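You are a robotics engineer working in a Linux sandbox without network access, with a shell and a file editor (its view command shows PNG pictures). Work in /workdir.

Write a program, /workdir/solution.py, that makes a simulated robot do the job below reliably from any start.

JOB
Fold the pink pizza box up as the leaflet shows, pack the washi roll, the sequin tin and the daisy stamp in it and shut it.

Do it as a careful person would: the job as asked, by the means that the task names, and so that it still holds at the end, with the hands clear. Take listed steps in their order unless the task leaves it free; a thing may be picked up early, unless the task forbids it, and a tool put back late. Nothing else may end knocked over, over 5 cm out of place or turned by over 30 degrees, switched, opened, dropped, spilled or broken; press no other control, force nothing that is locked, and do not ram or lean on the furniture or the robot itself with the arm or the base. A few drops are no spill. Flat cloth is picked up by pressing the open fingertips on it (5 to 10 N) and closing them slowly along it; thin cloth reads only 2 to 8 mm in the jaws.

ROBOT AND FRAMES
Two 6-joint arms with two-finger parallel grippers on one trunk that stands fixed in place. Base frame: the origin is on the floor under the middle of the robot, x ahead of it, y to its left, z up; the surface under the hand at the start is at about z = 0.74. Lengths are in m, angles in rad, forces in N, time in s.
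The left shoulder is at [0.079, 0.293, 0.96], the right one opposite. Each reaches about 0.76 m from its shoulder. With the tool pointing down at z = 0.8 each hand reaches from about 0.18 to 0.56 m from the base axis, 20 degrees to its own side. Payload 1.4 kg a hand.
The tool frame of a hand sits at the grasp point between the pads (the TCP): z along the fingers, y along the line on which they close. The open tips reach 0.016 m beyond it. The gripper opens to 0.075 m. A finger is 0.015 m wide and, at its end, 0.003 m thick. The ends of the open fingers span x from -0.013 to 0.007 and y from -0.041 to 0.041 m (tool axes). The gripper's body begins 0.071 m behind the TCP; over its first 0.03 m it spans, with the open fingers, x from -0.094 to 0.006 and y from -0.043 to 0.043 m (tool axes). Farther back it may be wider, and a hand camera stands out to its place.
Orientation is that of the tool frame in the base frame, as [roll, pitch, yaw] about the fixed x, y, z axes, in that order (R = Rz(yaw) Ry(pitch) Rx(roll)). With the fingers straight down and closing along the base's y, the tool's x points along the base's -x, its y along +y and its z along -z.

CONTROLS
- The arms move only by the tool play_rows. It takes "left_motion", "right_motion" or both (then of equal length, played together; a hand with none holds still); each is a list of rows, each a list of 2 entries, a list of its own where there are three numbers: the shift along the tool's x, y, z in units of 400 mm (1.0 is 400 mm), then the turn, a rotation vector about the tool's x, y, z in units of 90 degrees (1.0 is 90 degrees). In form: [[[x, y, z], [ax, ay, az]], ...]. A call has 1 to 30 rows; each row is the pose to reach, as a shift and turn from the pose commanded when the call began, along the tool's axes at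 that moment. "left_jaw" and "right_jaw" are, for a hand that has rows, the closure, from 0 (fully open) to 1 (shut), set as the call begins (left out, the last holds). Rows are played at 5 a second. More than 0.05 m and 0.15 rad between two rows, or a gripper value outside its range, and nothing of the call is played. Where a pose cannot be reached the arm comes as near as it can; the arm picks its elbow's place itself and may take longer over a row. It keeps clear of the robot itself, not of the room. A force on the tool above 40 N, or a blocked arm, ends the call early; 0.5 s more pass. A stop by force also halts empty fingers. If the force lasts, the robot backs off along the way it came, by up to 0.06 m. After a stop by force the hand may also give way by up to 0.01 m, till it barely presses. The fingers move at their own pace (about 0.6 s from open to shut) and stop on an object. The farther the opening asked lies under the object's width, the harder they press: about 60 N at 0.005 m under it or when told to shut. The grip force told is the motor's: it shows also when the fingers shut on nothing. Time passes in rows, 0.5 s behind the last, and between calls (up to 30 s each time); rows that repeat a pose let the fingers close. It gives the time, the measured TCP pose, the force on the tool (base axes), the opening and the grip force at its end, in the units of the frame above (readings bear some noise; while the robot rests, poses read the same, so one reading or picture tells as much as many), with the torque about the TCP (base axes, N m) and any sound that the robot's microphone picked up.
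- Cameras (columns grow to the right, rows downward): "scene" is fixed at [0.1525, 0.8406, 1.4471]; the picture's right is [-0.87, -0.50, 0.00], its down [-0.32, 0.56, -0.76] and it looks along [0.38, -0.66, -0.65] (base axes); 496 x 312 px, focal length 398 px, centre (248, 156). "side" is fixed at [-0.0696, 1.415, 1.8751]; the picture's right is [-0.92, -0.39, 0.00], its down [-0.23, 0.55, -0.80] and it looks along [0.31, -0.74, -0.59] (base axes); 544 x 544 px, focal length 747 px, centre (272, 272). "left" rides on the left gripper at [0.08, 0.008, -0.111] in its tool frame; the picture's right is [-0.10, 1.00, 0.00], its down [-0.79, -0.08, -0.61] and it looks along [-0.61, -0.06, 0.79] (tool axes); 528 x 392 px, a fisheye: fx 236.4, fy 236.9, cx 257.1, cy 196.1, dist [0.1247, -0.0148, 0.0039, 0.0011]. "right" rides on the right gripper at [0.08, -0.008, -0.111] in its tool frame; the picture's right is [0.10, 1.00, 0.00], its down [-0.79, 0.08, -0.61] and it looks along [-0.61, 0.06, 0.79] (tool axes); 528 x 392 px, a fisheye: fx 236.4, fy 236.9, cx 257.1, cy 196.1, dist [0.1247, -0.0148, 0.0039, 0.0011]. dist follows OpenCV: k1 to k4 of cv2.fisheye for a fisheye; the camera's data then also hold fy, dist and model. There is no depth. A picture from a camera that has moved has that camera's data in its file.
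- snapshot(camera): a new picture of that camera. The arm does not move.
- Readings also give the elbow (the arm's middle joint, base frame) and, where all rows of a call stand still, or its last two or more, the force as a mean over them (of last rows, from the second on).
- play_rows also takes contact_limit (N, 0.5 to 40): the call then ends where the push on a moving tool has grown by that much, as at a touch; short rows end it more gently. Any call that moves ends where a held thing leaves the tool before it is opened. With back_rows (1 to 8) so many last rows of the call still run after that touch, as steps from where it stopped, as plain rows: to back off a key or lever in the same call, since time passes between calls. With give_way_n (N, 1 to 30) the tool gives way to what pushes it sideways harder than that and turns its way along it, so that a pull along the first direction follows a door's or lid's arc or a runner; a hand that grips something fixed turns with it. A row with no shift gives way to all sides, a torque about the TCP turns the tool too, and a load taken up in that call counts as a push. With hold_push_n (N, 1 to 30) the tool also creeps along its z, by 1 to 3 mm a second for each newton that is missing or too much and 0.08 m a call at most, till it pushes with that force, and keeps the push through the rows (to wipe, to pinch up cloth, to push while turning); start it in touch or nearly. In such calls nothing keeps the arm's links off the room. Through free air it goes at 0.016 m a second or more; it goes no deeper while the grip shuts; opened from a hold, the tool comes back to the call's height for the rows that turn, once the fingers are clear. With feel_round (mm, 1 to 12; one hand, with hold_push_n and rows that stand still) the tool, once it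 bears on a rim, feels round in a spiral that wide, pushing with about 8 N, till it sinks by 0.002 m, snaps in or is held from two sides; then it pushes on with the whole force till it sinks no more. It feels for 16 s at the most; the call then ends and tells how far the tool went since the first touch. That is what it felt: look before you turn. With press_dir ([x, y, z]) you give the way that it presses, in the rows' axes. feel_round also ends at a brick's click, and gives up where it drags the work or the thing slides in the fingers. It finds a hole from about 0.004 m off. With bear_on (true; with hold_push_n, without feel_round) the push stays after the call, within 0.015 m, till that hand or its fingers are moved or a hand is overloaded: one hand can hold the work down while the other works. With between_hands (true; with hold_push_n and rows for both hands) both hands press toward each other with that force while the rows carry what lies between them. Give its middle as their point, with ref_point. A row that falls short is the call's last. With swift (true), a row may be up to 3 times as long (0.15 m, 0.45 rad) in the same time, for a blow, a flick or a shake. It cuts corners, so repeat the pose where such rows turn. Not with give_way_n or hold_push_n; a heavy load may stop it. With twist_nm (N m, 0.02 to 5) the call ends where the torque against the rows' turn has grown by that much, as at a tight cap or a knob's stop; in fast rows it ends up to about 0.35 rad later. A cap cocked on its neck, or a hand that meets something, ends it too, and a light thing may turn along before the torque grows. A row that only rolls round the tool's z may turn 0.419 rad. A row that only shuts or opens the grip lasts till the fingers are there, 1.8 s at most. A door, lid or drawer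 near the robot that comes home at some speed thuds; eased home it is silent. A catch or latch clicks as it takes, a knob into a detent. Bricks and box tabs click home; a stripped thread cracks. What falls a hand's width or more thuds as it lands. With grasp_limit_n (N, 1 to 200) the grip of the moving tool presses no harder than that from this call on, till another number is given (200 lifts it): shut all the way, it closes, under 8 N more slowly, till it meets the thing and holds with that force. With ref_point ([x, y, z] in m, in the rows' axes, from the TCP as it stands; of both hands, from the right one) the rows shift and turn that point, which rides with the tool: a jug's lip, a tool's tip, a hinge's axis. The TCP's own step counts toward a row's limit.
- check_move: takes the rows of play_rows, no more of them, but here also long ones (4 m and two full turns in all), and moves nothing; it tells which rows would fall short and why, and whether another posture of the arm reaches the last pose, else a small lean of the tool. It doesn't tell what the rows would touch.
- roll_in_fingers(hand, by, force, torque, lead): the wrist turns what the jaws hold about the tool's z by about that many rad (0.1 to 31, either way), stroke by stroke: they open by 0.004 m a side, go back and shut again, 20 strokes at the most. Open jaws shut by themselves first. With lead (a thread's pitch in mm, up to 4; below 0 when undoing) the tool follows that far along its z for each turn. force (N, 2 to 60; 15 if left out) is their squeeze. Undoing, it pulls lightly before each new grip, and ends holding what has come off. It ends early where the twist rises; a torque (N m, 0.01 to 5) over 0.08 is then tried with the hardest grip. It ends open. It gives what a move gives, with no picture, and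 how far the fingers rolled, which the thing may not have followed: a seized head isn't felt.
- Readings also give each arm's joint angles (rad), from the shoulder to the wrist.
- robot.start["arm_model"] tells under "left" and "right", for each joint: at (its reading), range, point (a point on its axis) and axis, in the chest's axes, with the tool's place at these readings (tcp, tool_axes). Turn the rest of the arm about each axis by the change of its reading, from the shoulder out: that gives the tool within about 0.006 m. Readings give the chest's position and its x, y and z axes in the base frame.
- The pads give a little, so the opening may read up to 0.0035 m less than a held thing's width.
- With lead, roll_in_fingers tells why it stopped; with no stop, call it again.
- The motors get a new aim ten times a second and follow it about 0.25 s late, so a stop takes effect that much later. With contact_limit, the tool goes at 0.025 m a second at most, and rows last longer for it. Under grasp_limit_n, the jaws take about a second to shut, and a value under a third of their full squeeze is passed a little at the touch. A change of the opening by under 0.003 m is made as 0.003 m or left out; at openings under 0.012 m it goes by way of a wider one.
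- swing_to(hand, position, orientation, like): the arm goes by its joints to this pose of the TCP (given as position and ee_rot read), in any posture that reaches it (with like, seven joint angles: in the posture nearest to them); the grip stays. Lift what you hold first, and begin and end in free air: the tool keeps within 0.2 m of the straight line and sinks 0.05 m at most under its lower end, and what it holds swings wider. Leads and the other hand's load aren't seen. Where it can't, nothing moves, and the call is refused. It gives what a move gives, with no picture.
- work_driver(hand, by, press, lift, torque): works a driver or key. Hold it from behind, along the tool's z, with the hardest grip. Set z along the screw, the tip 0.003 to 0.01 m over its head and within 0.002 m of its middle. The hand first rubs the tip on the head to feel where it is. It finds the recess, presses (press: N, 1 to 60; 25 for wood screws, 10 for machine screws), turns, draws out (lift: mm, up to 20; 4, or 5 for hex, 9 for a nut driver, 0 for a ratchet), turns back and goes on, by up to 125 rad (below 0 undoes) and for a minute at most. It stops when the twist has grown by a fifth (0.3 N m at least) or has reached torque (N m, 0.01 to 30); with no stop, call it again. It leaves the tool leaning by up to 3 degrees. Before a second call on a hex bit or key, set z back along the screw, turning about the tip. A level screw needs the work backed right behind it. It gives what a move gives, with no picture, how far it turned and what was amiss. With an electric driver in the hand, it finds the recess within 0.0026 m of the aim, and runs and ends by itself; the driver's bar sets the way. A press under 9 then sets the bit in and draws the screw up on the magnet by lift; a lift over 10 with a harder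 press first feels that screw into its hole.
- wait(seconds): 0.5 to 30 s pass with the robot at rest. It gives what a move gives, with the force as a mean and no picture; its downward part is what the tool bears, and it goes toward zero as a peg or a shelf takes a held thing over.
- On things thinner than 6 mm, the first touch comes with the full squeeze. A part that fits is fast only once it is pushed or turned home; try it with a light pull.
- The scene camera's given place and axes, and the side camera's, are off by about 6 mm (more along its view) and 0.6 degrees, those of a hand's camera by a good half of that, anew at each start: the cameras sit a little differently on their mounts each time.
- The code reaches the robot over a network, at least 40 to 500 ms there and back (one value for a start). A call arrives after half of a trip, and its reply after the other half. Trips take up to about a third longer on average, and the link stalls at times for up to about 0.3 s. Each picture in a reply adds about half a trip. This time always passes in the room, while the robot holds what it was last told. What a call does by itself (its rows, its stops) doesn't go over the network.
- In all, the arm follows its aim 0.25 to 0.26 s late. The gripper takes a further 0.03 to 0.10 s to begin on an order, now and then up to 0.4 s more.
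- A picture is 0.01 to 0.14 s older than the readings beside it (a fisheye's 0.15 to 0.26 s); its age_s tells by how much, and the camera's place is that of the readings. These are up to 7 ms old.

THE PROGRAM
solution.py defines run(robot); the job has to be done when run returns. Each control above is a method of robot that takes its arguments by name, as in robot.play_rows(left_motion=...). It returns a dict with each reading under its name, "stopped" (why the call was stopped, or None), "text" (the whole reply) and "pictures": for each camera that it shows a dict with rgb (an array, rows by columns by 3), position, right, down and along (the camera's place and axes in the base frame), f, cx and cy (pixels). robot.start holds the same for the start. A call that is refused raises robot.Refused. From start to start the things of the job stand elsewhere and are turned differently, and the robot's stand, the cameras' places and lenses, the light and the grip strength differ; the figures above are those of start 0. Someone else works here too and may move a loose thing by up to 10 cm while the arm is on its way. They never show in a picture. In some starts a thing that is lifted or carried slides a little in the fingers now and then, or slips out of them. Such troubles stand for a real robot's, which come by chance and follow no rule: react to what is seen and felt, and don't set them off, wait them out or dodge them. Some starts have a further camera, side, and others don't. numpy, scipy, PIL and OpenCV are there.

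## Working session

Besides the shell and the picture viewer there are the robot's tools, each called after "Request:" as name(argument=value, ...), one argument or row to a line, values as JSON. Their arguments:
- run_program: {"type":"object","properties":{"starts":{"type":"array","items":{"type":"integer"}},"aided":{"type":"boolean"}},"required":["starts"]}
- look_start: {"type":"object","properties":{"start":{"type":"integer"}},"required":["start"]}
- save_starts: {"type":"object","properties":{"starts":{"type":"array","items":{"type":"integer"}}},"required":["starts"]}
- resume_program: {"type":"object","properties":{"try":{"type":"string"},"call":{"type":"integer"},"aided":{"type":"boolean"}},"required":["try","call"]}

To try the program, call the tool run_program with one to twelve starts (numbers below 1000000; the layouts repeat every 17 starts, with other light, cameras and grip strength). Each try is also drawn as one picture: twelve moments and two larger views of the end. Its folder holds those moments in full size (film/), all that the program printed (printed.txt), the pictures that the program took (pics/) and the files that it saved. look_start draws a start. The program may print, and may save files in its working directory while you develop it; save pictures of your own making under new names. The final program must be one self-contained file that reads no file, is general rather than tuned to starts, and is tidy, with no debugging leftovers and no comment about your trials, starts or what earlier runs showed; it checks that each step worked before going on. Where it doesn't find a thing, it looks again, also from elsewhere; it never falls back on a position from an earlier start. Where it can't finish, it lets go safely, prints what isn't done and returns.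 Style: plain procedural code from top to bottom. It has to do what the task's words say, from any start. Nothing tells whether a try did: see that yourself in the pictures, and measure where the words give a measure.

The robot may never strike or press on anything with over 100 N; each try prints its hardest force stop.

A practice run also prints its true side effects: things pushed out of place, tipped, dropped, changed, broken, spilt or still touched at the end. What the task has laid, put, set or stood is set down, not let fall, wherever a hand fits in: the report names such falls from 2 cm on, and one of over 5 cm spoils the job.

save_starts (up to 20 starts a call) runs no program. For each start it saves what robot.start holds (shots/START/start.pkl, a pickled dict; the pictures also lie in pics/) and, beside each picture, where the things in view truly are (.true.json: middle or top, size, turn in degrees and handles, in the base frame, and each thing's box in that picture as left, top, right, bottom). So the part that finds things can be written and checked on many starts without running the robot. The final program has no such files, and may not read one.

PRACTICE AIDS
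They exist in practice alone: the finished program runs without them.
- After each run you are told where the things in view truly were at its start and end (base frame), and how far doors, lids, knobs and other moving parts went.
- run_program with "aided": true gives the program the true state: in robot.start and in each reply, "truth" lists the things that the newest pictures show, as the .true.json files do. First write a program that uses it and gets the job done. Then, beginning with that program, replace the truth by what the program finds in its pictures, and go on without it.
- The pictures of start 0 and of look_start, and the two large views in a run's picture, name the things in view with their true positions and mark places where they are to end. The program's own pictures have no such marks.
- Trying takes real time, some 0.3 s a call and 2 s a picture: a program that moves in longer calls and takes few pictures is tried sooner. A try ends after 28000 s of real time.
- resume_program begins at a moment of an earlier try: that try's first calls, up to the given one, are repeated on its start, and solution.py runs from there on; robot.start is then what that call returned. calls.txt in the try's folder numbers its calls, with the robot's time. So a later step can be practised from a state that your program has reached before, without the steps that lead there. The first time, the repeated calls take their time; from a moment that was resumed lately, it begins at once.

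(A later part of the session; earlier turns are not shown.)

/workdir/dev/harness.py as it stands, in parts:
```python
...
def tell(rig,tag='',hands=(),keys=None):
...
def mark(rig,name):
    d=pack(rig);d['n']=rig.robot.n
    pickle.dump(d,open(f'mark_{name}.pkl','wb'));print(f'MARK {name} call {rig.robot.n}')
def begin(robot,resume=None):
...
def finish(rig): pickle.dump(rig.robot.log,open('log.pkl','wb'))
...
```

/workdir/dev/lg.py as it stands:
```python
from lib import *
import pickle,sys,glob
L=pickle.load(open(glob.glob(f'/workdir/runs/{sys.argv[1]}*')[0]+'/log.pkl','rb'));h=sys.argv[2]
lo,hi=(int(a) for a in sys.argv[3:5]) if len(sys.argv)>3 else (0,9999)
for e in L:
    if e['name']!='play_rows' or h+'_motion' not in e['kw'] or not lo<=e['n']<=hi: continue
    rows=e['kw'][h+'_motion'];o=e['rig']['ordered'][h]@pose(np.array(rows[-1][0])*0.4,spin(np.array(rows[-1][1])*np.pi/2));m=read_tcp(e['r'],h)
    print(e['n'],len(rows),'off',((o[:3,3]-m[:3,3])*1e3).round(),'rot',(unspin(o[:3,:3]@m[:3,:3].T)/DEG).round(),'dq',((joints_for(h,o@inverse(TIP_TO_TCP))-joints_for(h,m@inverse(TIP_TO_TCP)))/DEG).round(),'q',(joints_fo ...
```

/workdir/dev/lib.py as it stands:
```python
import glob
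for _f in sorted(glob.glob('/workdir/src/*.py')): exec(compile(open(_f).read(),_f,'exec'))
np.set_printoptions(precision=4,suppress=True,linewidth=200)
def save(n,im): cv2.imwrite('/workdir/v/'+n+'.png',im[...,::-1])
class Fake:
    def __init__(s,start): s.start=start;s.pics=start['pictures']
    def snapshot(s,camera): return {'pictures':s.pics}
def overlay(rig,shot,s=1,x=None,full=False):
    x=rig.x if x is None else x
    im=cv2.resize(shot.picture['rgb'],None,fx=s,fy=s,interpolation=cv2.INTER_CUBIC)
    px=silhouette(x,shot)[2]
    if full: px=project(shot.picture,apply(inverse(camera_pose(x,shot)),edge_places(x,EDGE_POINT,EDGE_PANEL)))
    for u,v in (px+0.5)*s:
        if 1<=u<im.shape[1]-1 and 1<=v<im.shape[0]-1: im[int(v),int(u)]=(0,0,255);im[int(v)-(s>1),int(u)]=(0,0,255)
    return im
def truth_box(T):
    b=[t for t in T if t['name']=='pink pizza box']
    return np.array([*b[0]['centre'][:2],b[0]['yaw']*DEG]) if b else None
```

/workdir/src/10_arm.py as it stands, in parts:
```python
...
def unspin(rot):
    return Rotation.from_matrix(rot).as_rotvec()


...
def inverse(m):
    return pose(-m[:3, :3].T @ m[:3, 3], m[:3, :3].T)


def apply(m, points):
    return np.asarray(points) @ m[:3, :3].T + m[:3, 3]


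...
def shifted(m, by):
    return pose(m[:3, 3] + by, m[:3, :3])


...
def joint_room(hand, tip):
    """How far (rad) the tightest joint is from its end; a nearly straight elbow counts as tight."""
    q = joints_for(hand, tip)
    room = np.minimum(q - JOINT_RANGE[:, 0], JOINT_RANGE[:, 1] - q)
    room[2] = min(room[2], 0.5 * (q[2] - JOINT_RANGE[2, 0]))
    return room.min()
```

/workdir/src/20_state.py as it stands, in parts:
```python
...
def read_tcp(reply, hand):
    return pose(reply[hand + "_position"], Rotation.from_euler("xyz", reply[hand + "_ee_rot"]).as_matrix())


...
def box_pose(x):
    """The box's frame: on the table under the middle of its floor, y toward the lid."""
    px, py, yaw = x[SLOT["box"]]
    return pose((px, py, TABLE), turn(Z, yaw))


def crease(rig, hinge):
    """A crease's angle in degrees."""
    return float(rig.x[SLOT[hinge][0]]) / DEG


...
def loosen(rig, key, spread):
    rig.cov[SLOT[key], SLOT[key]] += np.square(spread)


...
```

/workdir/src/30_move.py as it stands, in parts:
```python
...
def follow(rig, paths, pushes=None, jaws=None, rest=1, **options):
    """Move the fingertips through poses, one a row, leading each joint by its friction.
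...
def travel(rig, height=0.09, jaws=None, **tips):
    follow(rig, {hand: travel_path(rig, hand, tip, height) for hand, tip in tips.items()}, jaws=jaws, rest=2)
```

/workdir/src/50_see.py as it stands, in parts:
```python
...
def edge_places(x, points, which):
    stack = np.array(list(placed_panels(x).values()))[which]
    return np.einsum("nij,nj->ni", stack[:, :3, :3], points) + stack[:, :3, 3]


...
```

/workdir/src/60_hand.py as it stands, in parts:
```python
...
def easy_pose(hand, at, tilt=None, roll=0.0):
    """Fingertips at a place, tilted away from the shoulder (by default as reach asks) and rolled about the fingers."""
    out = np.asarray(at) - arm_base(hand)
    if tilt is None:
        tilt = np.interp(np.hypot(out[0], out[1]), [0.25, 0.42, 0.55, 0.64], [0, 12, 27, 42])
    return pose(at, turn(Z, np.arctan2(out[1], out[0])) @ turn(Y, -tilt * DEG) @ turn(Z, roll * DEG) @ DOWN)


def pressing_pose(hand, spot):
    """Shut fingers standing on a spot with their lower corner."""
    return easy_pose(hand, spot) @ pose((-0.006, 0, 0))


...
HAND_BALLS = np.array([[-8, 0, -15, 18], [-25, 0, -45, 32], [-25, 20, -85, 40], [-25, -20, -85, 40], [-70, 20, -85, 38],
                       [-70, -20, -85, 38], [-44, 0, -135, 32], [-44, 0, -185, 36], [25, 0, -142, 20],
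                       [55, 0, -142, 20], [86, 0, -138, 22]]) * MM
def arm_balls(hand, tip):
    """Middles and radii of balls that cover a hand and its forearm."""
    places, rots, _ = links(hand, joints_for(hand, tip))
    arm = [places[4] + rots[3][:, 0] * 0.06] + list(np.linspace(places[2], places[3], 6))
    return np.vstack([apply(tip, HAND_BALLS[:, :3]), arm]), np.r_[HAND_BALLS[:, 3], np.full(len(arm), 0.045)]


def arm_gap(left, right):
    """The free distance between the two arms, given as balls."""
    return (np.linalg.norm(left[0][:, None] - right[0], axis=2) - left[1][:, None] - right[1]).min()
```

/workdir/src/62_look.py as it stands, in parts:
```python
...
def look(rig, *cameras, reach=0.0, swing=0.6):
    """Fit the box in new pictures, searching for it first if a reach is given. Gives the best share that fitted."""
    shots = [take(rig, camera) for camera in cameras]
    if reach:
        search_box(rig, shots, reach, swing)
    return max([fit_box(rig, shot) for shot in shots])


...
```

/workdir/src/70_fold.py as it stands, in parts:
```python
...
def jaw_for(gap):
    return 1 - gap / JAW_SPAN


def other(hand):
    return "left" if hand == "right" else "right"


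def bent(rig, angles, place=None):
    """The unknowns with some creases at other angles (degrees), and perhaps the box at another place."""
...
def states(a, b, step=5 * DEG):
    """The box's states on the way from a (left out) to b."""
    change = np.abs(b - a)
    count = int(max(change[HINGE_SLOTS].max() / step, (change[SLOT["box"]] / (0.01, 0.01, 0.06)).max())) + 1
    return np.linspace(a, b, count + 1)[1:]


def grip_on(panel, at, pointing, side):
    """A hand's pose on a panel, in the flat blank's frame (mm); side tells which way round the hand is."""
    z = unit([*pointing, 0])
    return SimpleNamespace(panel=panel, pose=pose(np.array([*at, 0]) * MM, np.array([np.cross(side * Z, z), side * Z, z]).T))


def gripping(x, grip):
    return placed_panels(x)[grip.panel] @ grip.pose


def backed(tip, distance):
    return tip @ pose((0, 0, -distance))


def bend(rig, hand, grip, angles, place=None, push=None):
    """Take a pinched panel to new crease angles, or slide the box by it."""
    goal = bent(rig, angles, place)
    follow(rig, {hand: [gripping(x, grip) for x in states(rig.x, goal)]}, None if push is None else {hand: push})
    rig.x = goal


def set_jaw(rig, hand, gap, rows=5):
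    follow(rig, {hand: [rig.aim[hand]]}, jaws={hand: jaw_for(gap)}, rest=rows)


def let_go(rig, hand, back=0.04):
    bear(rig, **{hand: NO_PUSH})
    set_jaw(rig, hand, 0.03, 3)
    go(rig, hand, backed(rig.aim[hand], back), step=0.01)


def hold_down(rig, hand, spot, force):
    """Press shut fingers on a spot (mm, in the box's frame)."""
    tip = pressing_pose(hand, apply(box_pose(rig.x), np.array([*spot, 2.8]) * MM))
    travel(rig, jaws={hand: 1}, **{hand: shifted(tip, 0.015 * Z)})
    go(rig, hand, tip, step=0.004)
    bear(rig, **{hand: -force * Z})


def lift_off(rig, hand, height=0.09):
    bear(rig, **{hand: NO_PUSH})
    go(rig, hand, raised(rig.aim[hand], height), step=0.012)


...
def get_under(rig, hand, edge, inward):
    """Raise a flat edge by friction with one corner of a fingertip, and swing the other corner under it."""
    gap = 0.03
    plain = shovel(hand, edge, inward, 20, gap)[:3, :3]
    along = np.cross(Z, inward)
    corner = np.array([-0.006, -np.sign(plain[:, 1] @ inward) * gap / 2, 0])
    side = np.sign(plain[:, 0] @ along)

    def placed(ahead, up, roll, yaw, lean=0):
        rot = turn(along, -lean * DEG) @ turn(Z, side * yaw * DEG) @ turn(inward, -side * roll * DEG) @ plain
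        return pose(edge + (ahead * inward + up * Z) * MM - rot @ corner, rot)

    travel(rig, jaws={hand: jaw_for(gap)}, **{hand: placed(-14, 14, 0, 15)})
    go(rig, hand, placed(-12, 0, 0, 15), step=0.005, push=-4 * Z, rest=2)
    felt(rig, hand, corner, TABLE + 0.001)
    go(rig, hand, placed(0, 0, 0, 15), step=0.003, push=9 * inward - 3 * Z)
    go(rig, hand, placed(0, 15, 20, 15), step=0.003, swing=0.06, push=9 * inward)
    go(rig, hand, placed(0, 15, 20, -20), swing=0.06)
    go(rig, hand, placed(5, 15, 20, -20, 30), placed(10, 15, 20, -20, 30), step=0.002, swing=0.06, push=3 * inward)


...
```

Request:
resume_program(
  try="024_start14",
  call=91,
  aided=true,
)

```text
start 14: the program ran to its end; ended at 296 s after 41 calls; force stops 0; side effects: swap box left side is still touched; picture: runs/027_start14/film.png
truly, at the start (base frame, m): pink pizza box middle [0.46, 0.279, 0.741], turned -160.0 degrees; washi roll middle [0.593, -0.082, 0.752], turned 99.0 degrees; pink pizza box inside top [0.461, 0.277, 0.743], turned -160.0 degrees; sequin tin middle [0.518, -0.07, 0.752], turned 111.0 degrees; daisy stamp middle [0.45, -0.101, 0.753], turned 91.0 degrees; pink pizza box right back ear middle [0.398, 0.157, 0.741], turned to 0.0 degrees (shut 90.0, open 0.0); pink pizza box right side middle [0.366, 0.244, 0.741], turned to -0.0 degrees (shut 90.0, open 0.0); goods tray middle [0.52, -0.082, 0.746], turned 99.0 degrees; pink pizza box right lid wing middle [0.439, 0.075, 0.741], turned to 0.0 degrees (shut 90.0, open 0.0); pink pizza box right front ear middle [0.333, 0.333, 0.741], turned to -0.0 degrees (shut 90.0, open 0.0); pink pizza box back wall middle [0.492, 0.191, 0.741], turned to -0.0 degrees (shut 90.0,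 open 0.0); pink pizza box lid flap middle [0.551, 0.03, 0.741], turned to 0.0 degrees (shut 90.0, open 0.0); pink pizza box lid middle [0.522, 0.108, 0.741], turned to 0.0 degrees (shut 90.0, open 0.0); pink pizza box front wall middle [0.428, 0.366, 0.741], turned to -0.0 degrees (shut 90.0, open 0.0); pink pizza box wall top middle [0.419, 0.392, 0.741], turned to -0.0 degrees (shut 90.0, open 0.0); pink pizza box inner wall middle [0.41, 0.417, 0.741], turned to 0.0 degrees (shut 90.0, open 0.0)
truly, at the end (base frame, m): pink pizza box middle [0.354, 0.243, 0.742], turned -96.0 degrees; washi roll middle [0.593, -0.082, 0.752], turned 99.0 degrees; pink pizza box inside top [0.355, 0.243, 0.743], turned -96.0 degrees; sequin tin middle [0.518, -0.07, 0.752], turned 111.0 degrees; daisy stamp middle [0.45, -0.101, 0.753], turned 91.0 degrees; pink pizza box left side middle [0.361, 0.319, 0.766], turned to 89.7 degrees (shut 90.0, open 0.0); pink pizza box right side middle [0.344, 0.143, 0.742], turned to 0.4 degrees (shut 90.0, open 0.0); pink pizza box left back ear middle [0.453, 0.311, 0.766], turned to -0.9 degrees (shut 90.0, open 0.0); pink pizza box left front ear middle [0.266, 0.329, 0.765], turned to -0.9 degrees (shut 90.0, open 0.0); pink pizza box right front ear middle [0.249, 0.152, 0.742], turned to 0.3 degrees (shut 90.0, open 0.0); pink pizza box right back ear middle [0.436, 0.134, 0.742], turned to -0.1 degrees (shut 90.0, open 0.0); pink pizza box back wall middle [0.446, 0.234, 0.742], turned to -0.4 degrees (shut 90.0, open 0.0); pink pizza box front wall middle [0.261, 0.252, 0.742], turned to 0.4 degrees (shut 90.0, open 0.0); pink pizza box wall top middle [0.233, 0.254, 0.742], turned to -0.1 degrees (shut 90.0, open 0.0); pink pizza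 box inner wall middle [0.207, 0.257, 0.742], turned to -0.0 degrees (shut 90.0, open 0.0); pink pizza box left lid wing middle [0.545, 0.315, 0.742], turned to 0.9 degrees (shut 90.0, open 0.0)
truly, parts that move: pink pizza box right back ear turns from 90 (shut) to 0 (open) degrees: 0 at the start, -0.1 to 0.4 on the way, -0.1 at the end; pink pizza box right side turns from 90 (shut) to 0 (open) degrees: -0 at the start, -0 to 1.2 on the way, 0.4 at the end; pink pizza box right lid wing turns from 90 (shut) to 0 (open) degrees: 0 at the start, 0 to 1.1 on the way, 0.9 at the end; pink pizza box right front ear turns from 90 (shut) to 0 (open) degrees: -0 at the start, -0 to 0.9 on the way, 0.3 at the end; pink pizza box back wall turns from 90 (shut) to 0 (open) degrees: -0 at the start, -0.5 to 2 on the way, -0.4 at the end; pink pizza box lid flap turns from 90 (shut) to 0 (open) degrees: 0 at the start, 0 to 0 on the way, 0 at the end; pink pizza box lid turns from 90 (shut) to 0 (open) degrees: 0 at the start, -0.1 to 0.3 on the way, 0.2 at the end; pink pizza box front wall turns from 90 (shut) to 0 (open) degrees: -0 at the start, -0 to 0.9 on the way, 0.4 at the end
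9 15 20 1 0.06 2.6 a move ended early: stopped in row 7 (right hand): the arm was blocked
7 15 20 1 0.06 ok 2.1 [10. 37. 36.] [ 1.1 -2.1 -0.5 -7.7 -1.6 -0.2] 19
9 15 20 0 0.06 2.5 a move ended early: stopped in row 6 (right hand): the arm was blocked
9 15 0 1 0.06 ok 2.2 [ 8. 39. 43.] [ 1.1 -2.6 -1.9 -5.7 -2.8  1.2] 19
9 15 20 1 0.02 ok 4.5 [ 6. 41. 43.] [ 1.5 -2.4 -0.3 -8.6 -1.5 -0.1] 25
9 6 20 1 0.06 ok 2.1 [ 8. 42. 44.] [ 1.4 -2.5 -0.  -9.3 -1.3 -0.1] 18
11 15 0 1 0.06 ok 2.1 [ 8. 46. 49.] [ 1.3 -2.4 -2.5 -7.  -3.5  1.3] 23
8 15 20 3 0.06 ok 2.6 [ 8. 37. 39.] [ 1.4 -2.4  0.1 -8.5 -0.5 -0.1] 24
```

```bash
cd /workdir; sed -i 's/push=9 \* inward - 3 \* Z/push=7.5 * inward - 3 * Z/; s/step=0.003, swing=0.06, push=9 \* inward)/step=0.002, swing=0.035, push=7.5 * inward)/; s/go(rig, hand, placed(0, 15, 20, -20), swing=0.06)/go(rig, hand, placed(0, 15, 20, -20), swing=0.05)/; s/step=0.002, swing=0.06, push=3 \* inward/step=0.002, swing=0.05, push=3 * inward/' src/70_fold.py; cp /tmp/s25.py solution.py
```

```text
(no output)
```

Request:
resume_program(
  try="024_start14",
  call=91,
  aided=true,
)

```text
start 14: the program ran to its end; ended at 285 s after 30 calls; force stops 0; side effects: none; picture: runs/028_start14/film.png
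truly, at the start (base frame, m): pink pizza box middle [0.46, 0.279, 0.741], turned -160.0 degrees; washi roll middle [0.593, -0.082, 0.752], turned 99.0 degrees; pink pizza box inside top [0.461, 0.277, 0.743], turned -160.0 degrees; sequin tin middle [0.518, -0.07, 0.752], turned 111.0 degrees; daisy stamp middle [0.45, -0.101, 0.753], turned 91.0 degrees; pink pizza box right back ear middle [0.398, 0.157, 0.741], turned to 0.0 degrees (shut 90.0, open 0.0); pink pizza box right side middle [0.366, 0.244, 0.741], turned to -0.0 degrees (shut 90.0, open 0.0); goods tray middle [0.52, -0.082, 0.746], turned 99.0 degrees; pink pizza box right lid wing middle [0.439, 0.075, 0.741], turned to 0.0 degrees (shut 90.0, open 0.0); pink pizza box right front ear middle [0.333, 0.333, 0.741], turned to -0.0 degrees (shut 90.0, open 0.0); pink pizza box back wall middle [0.492, 0.191, 0.741], turned to -0.0 degrees (shut 90.0, open 0.0); pink pizza box lid flap middle [0.551, 0.03, 0.741], turned to 0.0 degrees (shut 90.0, open 0.0); pink pizza box lid middle [0.522, 0.108, 0.741], turned to 0.0 degrees (shut 90.0, open 0.0); pink pizza box front wall middle [0.428, 0.366, 0.741], turned to -0.0 degrees (shut 90.0, open 0.0); pink pizza box wall top middle [0.419, 0.392, 0.741], turned to -0.0 degrees (shut 90.0, open 0.0); pink pizza box inner wall middle [0.41, 0.417, 0.741], turned to 0.0 degrees (shut 90.0, open 0.0)
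truly, at the end (base frame, m): pink pizza box middle [0.352, 0.216, 0.741], turned -95.0 degrees; washi roll middle [0.593, -0.082, 0.752], turned 99.0 degrees; pink pizza box inside top [0.353, 0.215, 0.743], turned -95.0 degrees; sequin tin middle [0.518, -0.07, 0.752], turned 111.0 degrees; daisy stamp middle [0.45, -0.101, 0.753], turned 91.0 degrees; pink pizza box right side middle [0.345, 0.137, 0.766], turned to 84.0 degrees (shut 90.0, open 0.0); pink pizza box left side middle [0.358, 0.294, 0.766], turned to 84.5 degrees (shut 90.0, open 0.0); pink pizza box right back ear middle [0.438, 0.129, 0.765], turned to -1.0 degrees (shut 90.0, open 0.0); pink pizza box right front ear middle [0.251, 0.144, 0.765], turned to -1.0 degrees (shut 90.0, open 0.0); pink pizza box left back ear middle [0.45, 0.287, 0.765], turned to -0.9 degrees (shut 90.0, open 0.0); pink pizza box back wall middle [0.445, 0.208, 0.741], turned to 0.0 degrees (shut 90.0, open 0.0); pink pizza box left front ear middle [0.263, 0.302, 0.765], turned to -1.0 degrees (shut 90.0, open 0.0); pink pizza box front wall middle [0.259, 0.223, 0.742], turned to 0.0 degrees (shut 90.0, open 0.0); pink pizza box wall top middle [0.231, 0.225, 0.742], turned to -0.0 degrees (shut 90.0, open 0.0); pink pizza box inner wall middle [0.204, 0.227, 0.742], turned to -0.0 degrees (shut 90.0, open 0.0); pink pizza box lid middle [0.532, 0.201, 0.742], turned to 0.1 degrees (shut 90.0, open 0.0)
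truly, parts that move: pink pizza box right back ear turns from 90 (shut) to 0 (open) degrees: 0 at the start, -14.3 to 0.4 on the way, -1 at the end; pink pizza box right side turns from 90 (shut) to 0 (open) degrees: -0 at the start, -0 to 141.4 on the way, 84 at the end; pink pizza box right lid wing turns from 90 (shut) to 0 (open) degrees: 0 at the start, 0 to 1 on the way, 1 at the end; pink pizza box right front ear turns from 90 (shut) to 0 (open) degrees: -0 at the start, -14.3 to 0.9 on the way, -1 at the end; pink pizza box back wall turns from 90 (shut) to 0 (open) degrees: -0 at the start, -0 to 2.4 on the way, 0 at the end; pink pizza box lid flap turns from 90 (shut) to 0 (open) degrees: 0 at the start, 0 to 0 on the way, 0 at the end; pink pizza box lid turns from 90 (shut) to 0 (open) degrees: 0 at the start, -0.1 to 0.3 on the way, 0.1 at the end; pink pizza box front wall turns from 90 (shut) to 0 (open) degrees: -0 at the start, -0 to 1.6 on the way, 0 at the end
0.6095890410958904
[93 214s] seen Ls=84 Rs=1 Lfe=-1 Lbe=-1 box 351,213,-94 est+3+2+0 |l at -77,3,37.5 err -3.3,-3.4,4.8 F [ 1 -6 13]
[100 236s] under Ls=92 Rs=1 Lfe=-1 Lbe=-1 fw=1 bw=2 Lw=1 box 351,215,-95 tilt 8 est+3-0+1 |l at -79,4,37.7 err -4.6,-2.5,5.0 F [-1 -3 23] |r at 100,-6,25.3 err -2.2,-3.6,0.0 F [ 3 -1  3]
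[101 239s] flat Ls=88 Rs=1 Lfe=-1 Lbe=-1 fw=2 Rw=1 box 351,215,-95 tilt 4 est+3-0+1 |r at 104,2,17.6 err 2.9,1.6,-2.7 F [ 2 -3  3]
[104 244s] let go Ls=84 Rs=1 Lfe=-1 Lbe=-1 fw=1 Rw=1 box 352,215,-95 tilt 3 est+2-0+1
[107 251s] held Ls=84 Rs=10 Lfe=-1 fw=1 box 352,215,-95 est+2-0+1 |l at -23,4,5.7 err 1.5,-2.0,2.5 F [ 0 -2 24]
[108 254s] sweep 60 Ls=84 Rs=45 Lfe=-1 fw=1 box 352,215,-95 est+2-0+1 |r at 92,0,36.5 err 6.5,0.0,-6.4 F [ 7 -1 -5]
[109 257s] sweep 100 Ls=84 Rs=98 Lfe=-1 fw=1 box 352,215,-95 est+2-0+1 |r at 62,-1,44.8 err 1.2,-0.6,-2.5 F [ 8 -3  3]
[110 259s] sweep 130 Ls=84 Rs=132 Lfe=-1 box 352,215,-95 est+2-0+1 |r at 43,-1,36.8 err -0.3,-1.0,-2.3 F [ 8 -3  4]
[111 261s] sweep 145 Ls=84 Rs=139 Lfe=-1 Rfe=-8 Rbe=-8 box 352,215,-95 est+2-0+1 |r at 40,-1,33.7 err 2.9,-0.7,1.1 F [ 9 -2 10]
[114 276s] back Ls=84 Rs=84 Lfe=-1 Rfe=-1 Rbe=-1 box 352,216,-95 est+2-1+1 |r at 83,-0,40.3 err 1.3,-0.2,-2.3 F [-4  4 -2]
0.6716867469879518
[121 284s] seen Ls=84 Rs=84 Lfe=-1 Rfe=-1 Rbe=-1 box 352,216,-95 est+3+0+0
86.03153805755862 87.23230450552086
MARK sides call 121
```

```bash
cd /workdir; cat >> src/60_hand.py <<'E'


def hand_gap(tip, points, gap=0.0):
    """The least free distance between the fingers, with the body behind them, and some points."""
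    x, y, z = apply(inverse(tip), points).T
    wedge = np.max([z, x - 0.006, (z - x - 0.006) * 0.7, np.abs(y) - np.minimum(gap / 2 + 0.002 - 0.42 * z, 0.048 + gap / 4),
                    -0.1 - x, -0.11 - z], axis=0)
    balls = HAND_BALLS[6:]
    return min(wedge.min(), (np.linalg.norm(np.c_[x, y, z][:, None] - balls[:, :3], axis=2) - balls[:, 3]).min())
E
cat >> src/70_fold.py <<'E'


def ready(hand):
    return easy_pose(hand, (0.33, 0.36 if hand == "left" else 0.03, 0.87))


def stand_back(rig):
    travel(rig, 0.1, jaws={"left": 0, "right": 0}, **{hand: ready(hand) for hand in HANDS})


def standing_edges(x):
    places = edge_places(x, EDGE_POINT, EDGE_PANEL)
    return places[places[:, 2] > TABLE + 0.012]


def choose_hold(rig, hand, work, later, spots):
    """The spot to press on that leaves most room for the other hand's poses and the standing panels."""
    others = [arm_balls(other(hand), tip) for tip in work]
    edges = np.vstack([standing_edges(x) for x in states(rig.x, later, 30 * DEG)] + [standing_edges(rig.x)])

    def room(spot):
        tip = pressing_pose(hand, apply(box_pose(rig.x), np.array([*spot, 2.8]) * MM))
        if tip[0, 3] < EDGE_LINE or joint_room(hand, tip) < 0.08:
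            return -1
        balls = arm_balls(hand, tip)
        return min(3 * hand_gap(tip, edges), *(arm_gap(balls, b) for b in others))

    spot = max(spots, key=room)
    return spot, room(spot)


def reach_of(rig, hand, grip, hinge, angle):
    """How far toward an angle a hand can turn a panel in one grip."""
    reached = crease(rig, hinge)
    if joint_room(hand, backed(gripping(rig.x, grip), 0.04)) > 0.05:
        for x in states(rig.x, bent(rig, {hinge: angle})):
            if joint_room(hand, gripping(x, grip)) < 0.05:
                break
            reached = float(x[SLOT[hinge][0]]) / DEG
    return reached


def pinch(rig, hand, grip, gap=0.04, height=0.09):
    """Come down on a panel's edge and shut the fingers on it. True if it is between them."""
    tip = gripping(rig.x, grip)
    travel(rig, height, jaws={hand: jaw_for(gap)}, **{hand: backed(tip, 0.04)})
    go(rig, hand, tip, step=0.006)
    set_jaw(rig, hand, 0)
    print("gap", rig.reply[hand + "_finger_gap"], rig.reply[hand + "_gripper_force"])
    return rig.reply[hand + "_finger_gap"] > 0.0008
E
cat > solution.py <<'E'
import sys; sys.path.insert(0,'/workdir/dev')
from harness import *
def run(robot):
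    rig=begin(robot,('028_start14','sides'))
    try: work(rig)
    finally: finish(rig)
SPOTS=[(x,y) for x in (-45,-20,0,20,45) for y in (-95,-45,-20,0,20,45,93,140,185)]
def work(rig):
    for ear,(sx,sy) in {'left front ear':(-1,-1),'right front ear':(1,-1),'left back ear':(-1,1),'right back ear':(1,1)}.items():
        for k in range(3):
            stand_back(rig);loosen(rig,'box',[.003,.003,.02]);print(look(rig,'left','right'),crease(rig,ear))
            opts=[]
            for hand in HANDS:
                for s in (1,-1):
                    g=grip_on(ear,(sx*109,sy*99),(-sx,0),s);a=reach_of(rig,hand,g,ear,146)
                    if a<crease(rig,ear)+30: continue
                    later=bent(rig,{ear:a})
                    spot,room=choose_hold(rig,other(hand),[gripping(x,g) for x in states(rig.x,later,20*DEG)],later,SPOTS)
                    print('  ',ear,hand,s,round(a),spot,round(room*1e3))
                    opts.append((room>0.015,round(a/10),room,a,hand,g,spot))
            _,_,room,a,hand,g,spot=max(opts,key=lambda o:o[:3])
            hold_down(rig,other(hand),spot,10)
            pinch(rig,hand,g);tell(rig,'pinch',[hand])
            bend(rig,hand,g,{ear:a});tell(rig,'bent',[hand])
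            if a>135: rig.robot.wait(seconds=10)
            bend(rig,hand,g,{ear:a*(0.59 if a>135 else .52)})
            let_go(rig,hand);lift_off(rig,other(hand));tell(rig,'done')
            if a>135: break
    stand_back(rig);print(look(rig,'left','right','scene'));tell(rig)
    mark(rig,'ears')
E
```

```text
(no output)
```

Request:
resume_program(
  try="028_start14",
  call=121,
  aided=true,
)

```text
start 14: the program crashed; ended at 299 s after 6 calls; force stops 0; side effects: swap box lid is still touched; picture: runs/029_start14/film.png
truly, at the start (base frame, m): pink pizza box middle [0.46, 0.279, 0.741], turned -160.0 degrees; washi roll middle [0.593, -0.082, 0.752], turned 99.0 degrees; pink pizza box inside top [0.461, 0.277, 0.743], turned -160.0 degrees; sequin tin middle [0.518, -0.07, 0.752], turned 111.0 degrees; daisy stamp middle [0.45, -0.101, 0.753], turned 91.0 degrees; pink pizza box right back ear middle [0.398, 0.157, 0.741], turned to 0.0 degrees (shut 90.0, open 0.0); pink pizza box right side middle [0.366, 0.244, 0.741], turned to -0.0 degrees (shut 90.0, open 0.0); goods tray middle [0.52, -0.082, 0.746], turned 99.0 degrees; pink pizza box right lid wing middle [0.439, 0.075, 0.741], turned to 0.0 degrees (shut 90.0, open 0.0); pink pizza box right front ear middle [0.333, 0.333, 0.741], turned to -0.0 degrees (shut 90.0, open 0.0); pink pizza box back wall middle [0.492, 0.191, 0.741], turned to -0.0 degrees (shut 90.0, open 0.0); pink pizza box lid flap middle [0.551, 0.03, 0.741], turned to 0.0 degrees (shut 90.0, open 0.0); pink pizza box lid middle [0.522, 0.108, 0.741], turned to 0.0 degrees (shut 90.0, open 0.0); pink pizza box front wall middle [0.428, 0.366, 0.741], turned to -0.0 degrees (shut 90.0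, open 0.0); pink pizza box wall top middle [0.419, 0.392, 0.741], turned to -0.0 degrees (shut 90.0, open 0.0); pink pizza box inner wall middle [0.41, 0.417, 0.741], turned to 0.0 degrees (shut 90.0, open 0.0)
truly, at the end (base frame, m): pink pizza box middle [0.352, 0.216, 0.742], turned -95.0 degrees; washi roll middle [0.593, -0.082, 0.752], turned 99.0 degrees; pink pizza box inside top [0.354, 0.216, 0.743], turned -95.0 degrees; sequin tin middle [0.518, -0.07, 0.752], turned 111.0 degrees; daisy stamp middle [0.45, -0.101, 0.753], turned 91.0 degrees; pink pizza box right lid wing middle [0.528, 0.111, 0.742], turned to 1.0 degrees (shut 90.0, open 0.0); pink pizza box lid middle [0.533, 0.201, 0.741], turned to 0.0 degrees (shut 90.0, open 0.0); pink pizza box right back ear middle [0.438, 0.129, 0.765], turned to -1.0 degrees (shut 90.0, open 0.0); pink pizza box lid flap middle [0.616, 0.195, 0.742], turned to 0.1 degrees (shut 90.0, open 0.0); pink pizza box back wall middle [0.445, 0.208, 0.742], turned to -0.1 degrees (shut 90.0, open 0.0); pink pizza box left side middle [0.358, 0.294, 0.766], turned to 84.5 degrees (shut 90.0, open 0.0); pink pizza box left lid wing middle [0.543, 0.291, 0.742], turned to 1.1 degrees (shut 90.0, open 0.0); pink pizza box left front ear middle [0.264, 0.302, 0.765], turned to -1.0 degrees (shut 90.0, open 0.0); pink pizza box left back ear middle [0.451, 0.287, 0.765], turned to -0.9 degrees (shut 90.0, open 0.0); pink pizza box right side middle [0.346, 0.137, 0.766], turned to 84.0 degrees (shut 90.0, open 0.0); pink pizza box front wall middle [0.259, 0.223, 0.742], turned to 0.0 degrees (shut 90.0, open 0.0)
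truly, parts that move: pink pizza box right back ear turns from 90 (shut) to 0 (open) degrees: 0 at the start, -14.3 to 0.4 on the way, -1 at the end; pink pizza box right side turns from 90 (shut) to 0 (open) degrees: -0 at the start, -0 to 141.4 on the way, 84 at the end; pink pizza box right lid wing turns from 90 (shut) to 0 (open) degrees: 0 at the start, 0 to 1.1 on the way, 1 at the end; pink pizza box right front ear turns from 90 (shut) to 0 (open) degrees: -0 at the start, -14.3 to 0.9 on the way, -1 at the end; pink pizza box back wall turns from 90 (shut) to 0 (open) degrees: -0 at the start, -0.1 to 2.4 on the way, -0.1 at the end; pink pizza box lid flap turns from 90 (shut) to 0 (open) degrees: 0 at the start, 0 to 0.1 on the way, 0.1 at the end; pink pizza box lid turns from 90 (shut) to 0 (open) degrees: 0 at the start, -0.1 to 0.3 on the way, 0 at the end; pink pizza box front wall turns from 90 (shut) to 0 (open) degrees: -0 at the start, -0 to 1.6 on the way, 0 at the end
0.5648535564853556 0.017956679752602085
   left front ear left -1 122 (45, 185) 83
Traceback (most recent call last):
  File "solution.py", line 5, in run
    try: work(rig)
         ~~~~^^^^^
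  File "solution.py", line 22, in work
    hold_down(rig,other(hand),spot,10)
    ~~~~~~~~~^^^^^^^^^^^^^^^^^^^^^^^^^
  File "/workdir/src/70_fold.py", line 68, in hold_down
    bear(rig, **{hand: -force * Z})
    ~~~~^^^^^^^^^^^^^^^^^^^^^^^^^^^
  File "/workdir/src/30_move.py", line 81, in bear
    follow(rig, {hand: [rig.aim[hand]] for hand in pushes}, pushes)
    ~~~~~~^^^^^^^^^^^^^^^^^^^^^^^^^^^^^^^^^^^^^^^^^^^^^^^^^^^^^^^^^
  File "/workdir/src/30_move.py", line 70, in follow
    play(rig, orders, jaws, **options)
    ~~~~^^^^^^^^^^^^^^^^^^^^^^^^^^^^^^
  File "/workdir/src/30_move.py", line 42, in play
    raise Trouble(f"a move ended early: {cause}")
lib.Trouble: a move ended early: stopped in row 5 (right hand): the arm was blocked (hand on something outside); the commanded pose is now the measured one
```

```bash
cd /workdir/dev; python lg.py 029 right; python - <<'E'
import cv2,glob
f=sorted(glob.glob('/workdir/runs/029_start14/film/*'))[-1];im=cv2.imread(f);print(im.shape);cv2.imwrite('/workdir/v/a.png',im)
import pickle
L=pickle.load(open('/workdir/runs/029_start14/log.pkl','rb'))
import numpy as np
print(np.round(np.array(L[-1]['kw']['right_motion']).reshape(-1,6)*[400,400,400,90,90,90],1))
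print({k:v for k,v in L[-1]['r'].items() if 'stop' in k})
E
```

```text
122 13 off [ 2.  3. 15.] rot [ 1. -2.  1.] dq [ 0. -1. -1.  1.  0. -1.] q [51. 34. 81. 53. 90. -1.] F [0.0, 0.0, -2.1] 
125 16 off [ -1.  -5. -17.] rot [-1.  0. -0.] dq [-0.  1.  1. -1.  0. -0.] q [44. 76. 37. 25. 91. -1.] F [1.5, 1.6, 2.7] 
126 5 off [ -2.  -6. -22.] rot [-1.  1. -0.] dq [-0.  2.  1. -1.  0. -0.] q [44. 77. 38. 23. 91. -1.] F [-1.6, -0.1, 3.2] 
127 5 off [ -52.  -55. -102.] rot [-12.  12.  -0.] dq [-0.  7.  3.  7.  0. -0.] q [44. 77. 39. 23. 91. -1.] F [-0.4, 0.1, 3.7] stopped in row 5 (right hand): the arm was blocked (hand on something outside); the commanded pose is now the measured one
(400, 640, 3)
[[ 2.690e+01  1.000e+00  6.000e+00 -1.000e-01  4.100e+00 -1.000e-01]
 [ 5.350e+01  1.900e+00  1.060e+01 -3.000e-01  8.100e+00 -1.000e-01]
 [ 7.990e+01  2.800e+00  1.370e+01 -4.000e-01  1.210e+01 -2.000e-01]
 [ 1.059e+02  3.700e+00  1.540e+01 -5.000e-01  1.600e+01 -2.000e-01]
 [ 1.059e+02  3.700e+00  1.540e+01 -5.000e-01  1.600e+01 -2.000e-01]]
{'stopped': 'stopped in row 5 (right hand): the arm was blocked (hand on something outside); the commanded pose is now the measured one', 'stops so far': 1, 'stopped in row 5 (right hand)': 'the arm was blocked (hand on something outside); the commanded pose is now the measured one'}
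```

View /workdir/v/a.png

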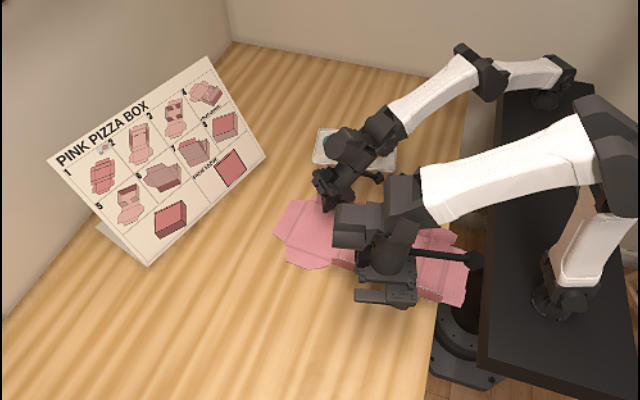

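```bash
cd /workdir; cp solution.py /tmp/s29.py; cat > solution.py <<'E'
import sys; sys.path.insert(0,'/workdir/dev')
from harness import *
def run(robot):
    rig=begin(robot,('028_start14','sides'))
    try: work(rig)
    finally: finish(rig)
def work(rig):
    stand_back(rig);h='right'
    for spot in ((45,185),(30,0)):
      tip = pressing_pose(h, apply(box_pose(rig.x), np.array([*spot, 2.8]) * MM))
      for F,rows,calls,rest in ((10,4,1,1),(10,16,1,1),(10,2,4,1),(16,6,1,1),(7,3,1,1),(5,2,1,1),(10,4,1,6),(10,8,1,0),(20,4,1,1)):
        travel(rig,0.02 if F!=10 or rows!=4 or rest!=1 else .09, jaws={h: 1}, **{h: shifted(tip, 0.015 * Z)});go(rig,h,tip,step=.004)
        try:
            for c in range(calls):
                follow(rig,{h:[tip]*rows},{h:np.linspace(rig.push[h],-Z*F*(c+1)/calls,rows+1)[1:]},rest=rest)
            o=rig.ordered[h];m=read_tcp(rig.reply,h)
            print(spot,F,rows,calls,rest,'ok',round(np.linalg.norm(o[:3,3]-m[:3,3])*1e3),round(np.linalg.norm(unspin(o[:3,:3]@m[:3,:3].T))/DEG),rig.reply['right_wrist_force'])
        except Trouble as e: print(spot,F,rows,calls,rest,str(e)[20:80],rig.reply['right_wrist_force'])
        lift_off(rig,h,0.02)
E
```

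```text
(no output)
```

Request:
resume_program(
  try="028_start14",
  call=121,
)

```text
start 14: the program ran to its end; ended at 456 s after 97 calls; force stops 0; side effects: none; picture: runs/030_start14/film.png
truly, at the start (base frame, m): pink pizza box middle [0.46, 0.279, 0.741], turned -160.0 degrees; washi roll middle [0.593, -0.082, 0.752], turned 99.0 degrees; pink pizza box inside top [0.461, 0.277, 0.743], turned -160.0 degrees; sequin tin middle [0.518, -0.07, 0.752], turned 111.0 degrees; daisy stamp middle [0.45, -0.101, 0.753], turned 91.0 degrees; pink pizza box right back ear middle [0.398, 0.157, 0.741], turned to 0.0 degrees (shut 90.0, open 0.0); pink pizza box right side middle [0.366, 0.244, 0.741], turned to -0.0 degrees (shut 90.0, open 0.0); goods tray middle [0.52, -0.082, 0.746], turned 99.0 degrees; pink pizza box right lid wing middle [0.439, 0.075, 0.741], turned to 0.0 degrees (shut 90.0, open 0.0); pink pizza box right front ear middle [0.333, 0.333, 0.741], turned to -0.0 degrees (shut 90.0, open 0.0); pink pizza box back wall middle [0.492, 0.191, 0.741], turned to -0.0 degrees (shut 90.0, open 0.0); pink pizza box lid flap middle [0.551, 0.03, 0.741], turned to 0.0 degrees (shut 90.0, open 0.0); pink pizza box lid middle [0.522, 0.108, 0.741], turned to 0.0 degrees (shut 90.0, open 0.0); pink pizza box front wall middle [0.428, 0.366, 0.741], turned to -0.0 degrees (shut 90.0, open 0.0); pink pizza box wall top middle [0.419, 0.392, 0.741], turned to -0.0 degrees (shut 90.0, open 0.0); pink pizza box inner wall middle [0.41, 0.417, 0.741], turned to 0.0 degrees (shut 90.0, open 0.0)
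truly, at the end (base frame, m): pink pizza box middle [0.374, 0.233, 0.742], turned -92.0 degrees; washi roll middle [0.593, -0.082, 0.752], turned 99.0 degrees; pink pizza box inside top [0.376, 0.233, 0.743], turned -92.0 degrees; sequin tin middle [0.518, -0.07, 0.752], turned 111.0 degrees; daisy stamp middle [0.45, -0.101, 0.753], turned 91.0 degrees; pink pizza box right side middle [0.372, 0.151, 0.765], turned to 78.7 degrees (shut 90.0, open 0.0); pink pizza box right front ear middle [0.277, 0.154, 0.765], turned to -0.9 degrees (shut 90.0, open 0.0); pink pizza box front wall middle [0.281, 0.235, 0.742], turned to 0.1 degrees (shut 90.0, open 0.0); pink pizza box wall top middle [0.253, 0.236, 0.742], turned to -0.0 degrees (shut 90.0, open 0.0); pink pizza box inner wall middle [0.226, 0.237, 0.742], turned to -0.0 degrees (shut 90.0, open 0.0); pink pizza box right back ear middle [0.464, 0.148, 0.765], turned to -0.9 degrees (shut 90.0, open 0.0); pink pizza box left front ear middle [0.281, 0.315, 0.765], turned to -0.9 degrees (shut 90.0, open 0.0); pink pizza box left side middle [0.376, 0.312, 0.766], turned to 84.2 degrees (shut 90.0, open 0.0); pink pizza box back wall middle [0.467, 0.23, 0.742], turned to -0.0 degrees (shut 90.0, open 0.0); pink pizza box left back ear middle [0.469, 0.309, 0.765], turned to -0.8 degrees (shut 90.0, open 0.0); pink pizza box right lid wing middle [0.555, 0.137, 0.742], turned to 0.9 degrees (shut 90.0, open 0.0)
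truly, parts that move: pink pizza box right back ear turns from 90 (shut) to 0 (open) degrees: 0 at the start, -1 to 0 on the way, -0.9 at the end; pink pizza box right side turns from 90 (shut) to 0 (open) degrees: -0 at the start, -0 to 84 on the way, 78.7 at the end; pink pizza box right lid wing turns from 90 (shut) to 0 (open) degrees: 0 at the start, 0 to 1 on the way, 0.9 at the end; pink pizza box right front ear turns from 90 (shut) to 0 (open) degrees: -0 at the start, -1 to -0 on the way, -0.9 at the end; pink pizza box back wall turns from 90 (shut) to 0 (open) degrees: -0 at the start, -0.1 to -0 on the way, -0 at the end; pink pizza box lid flap turns from 90 (shut) to 0 (open) degrees: 0 at the start, 0 to 0.1 on the way, 0.1 at the end; pink pizza box lid turns from 90 (shut) to 0 (open) degrees: 0 at the start, 0 to 0.1 on the way, -0 at the end; pink pizza box front wall turns from 90 (shut) to 0 (open) degrees: -0 at the start, -0 to 0.1 on the way, 0.1 at the end
(45, 185) 10 4 1 1 stopped in row 5 (right hand): the arm was blocked (hand on  [-0.3, 0.2, 3.9]
(45, 185) 10 16 1 1 stopped in row 17 (right hand): the arm was blocked (hand on [1.6, 1.6, 3.5]
(45, 185) 10 2 4 1 stopped in row 3 (right hand): the arm was blocked (hand on  [1.2, 0.5, 3.6]
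(45, 185) 16 6 1 1 stopped in row 7 (right hand): the arm was blocked (hand on  [-2.6, -3.8, 3.1]
(45, 185) 7 3 1 1 ok 93 12 [-3.0, -1.8, 11.5]
(45, 185) 5 2 1 1 ok 72 8 [-0.9, -1.1, 11.4]
(45, 185) 10 4 1 6 stopped in row 10 (right hand): the arm was blocked (hand on [1.1, 0.1, 4.0]
(45, 185) 10 8 1 0 stopped in row 8 (right hand): the arm was blocked (hand on  [0.2, -0.4, 3.8]
(45, 185) 20 4 1 1 stopped in row 9 (right hand): the arm was blocked (hand on  [-2.7, -4.5, 0.9]
(30, 0) 10 4 1 1 ok 88 11 [0.8, 0.9, 16.3]
(30, 0) 10 16 1 1 ok 88 11 [-0.1, -1.5, 17.0]
(30, 0) 10 2 4 1 ok 88 11 [1.1, 1.5, 16.5]
(30, 0) 16 6 1 1 ok 126 18 [-1.2, -1.7, 21.7]
(30, 0) 7 3 1 1 ok 67 8 [0.2, 1.2, 15.0]
(30, 0) 5 2 1 1 ok 53 6 [-1.5, -1.5, 12.6]
(30, 0) 10 4 1 6 ok 87 11 [0.5, 0.9, 16.7]
(30, 0) 10 8 1 0 ok 88 11 [0.8, 0.0, 17.2]
(30, 0) 20 4 1 1 stopped in row 5 (right hand): the arm was blocked (hand on  [-0.6, -0.6, 5.0]
```

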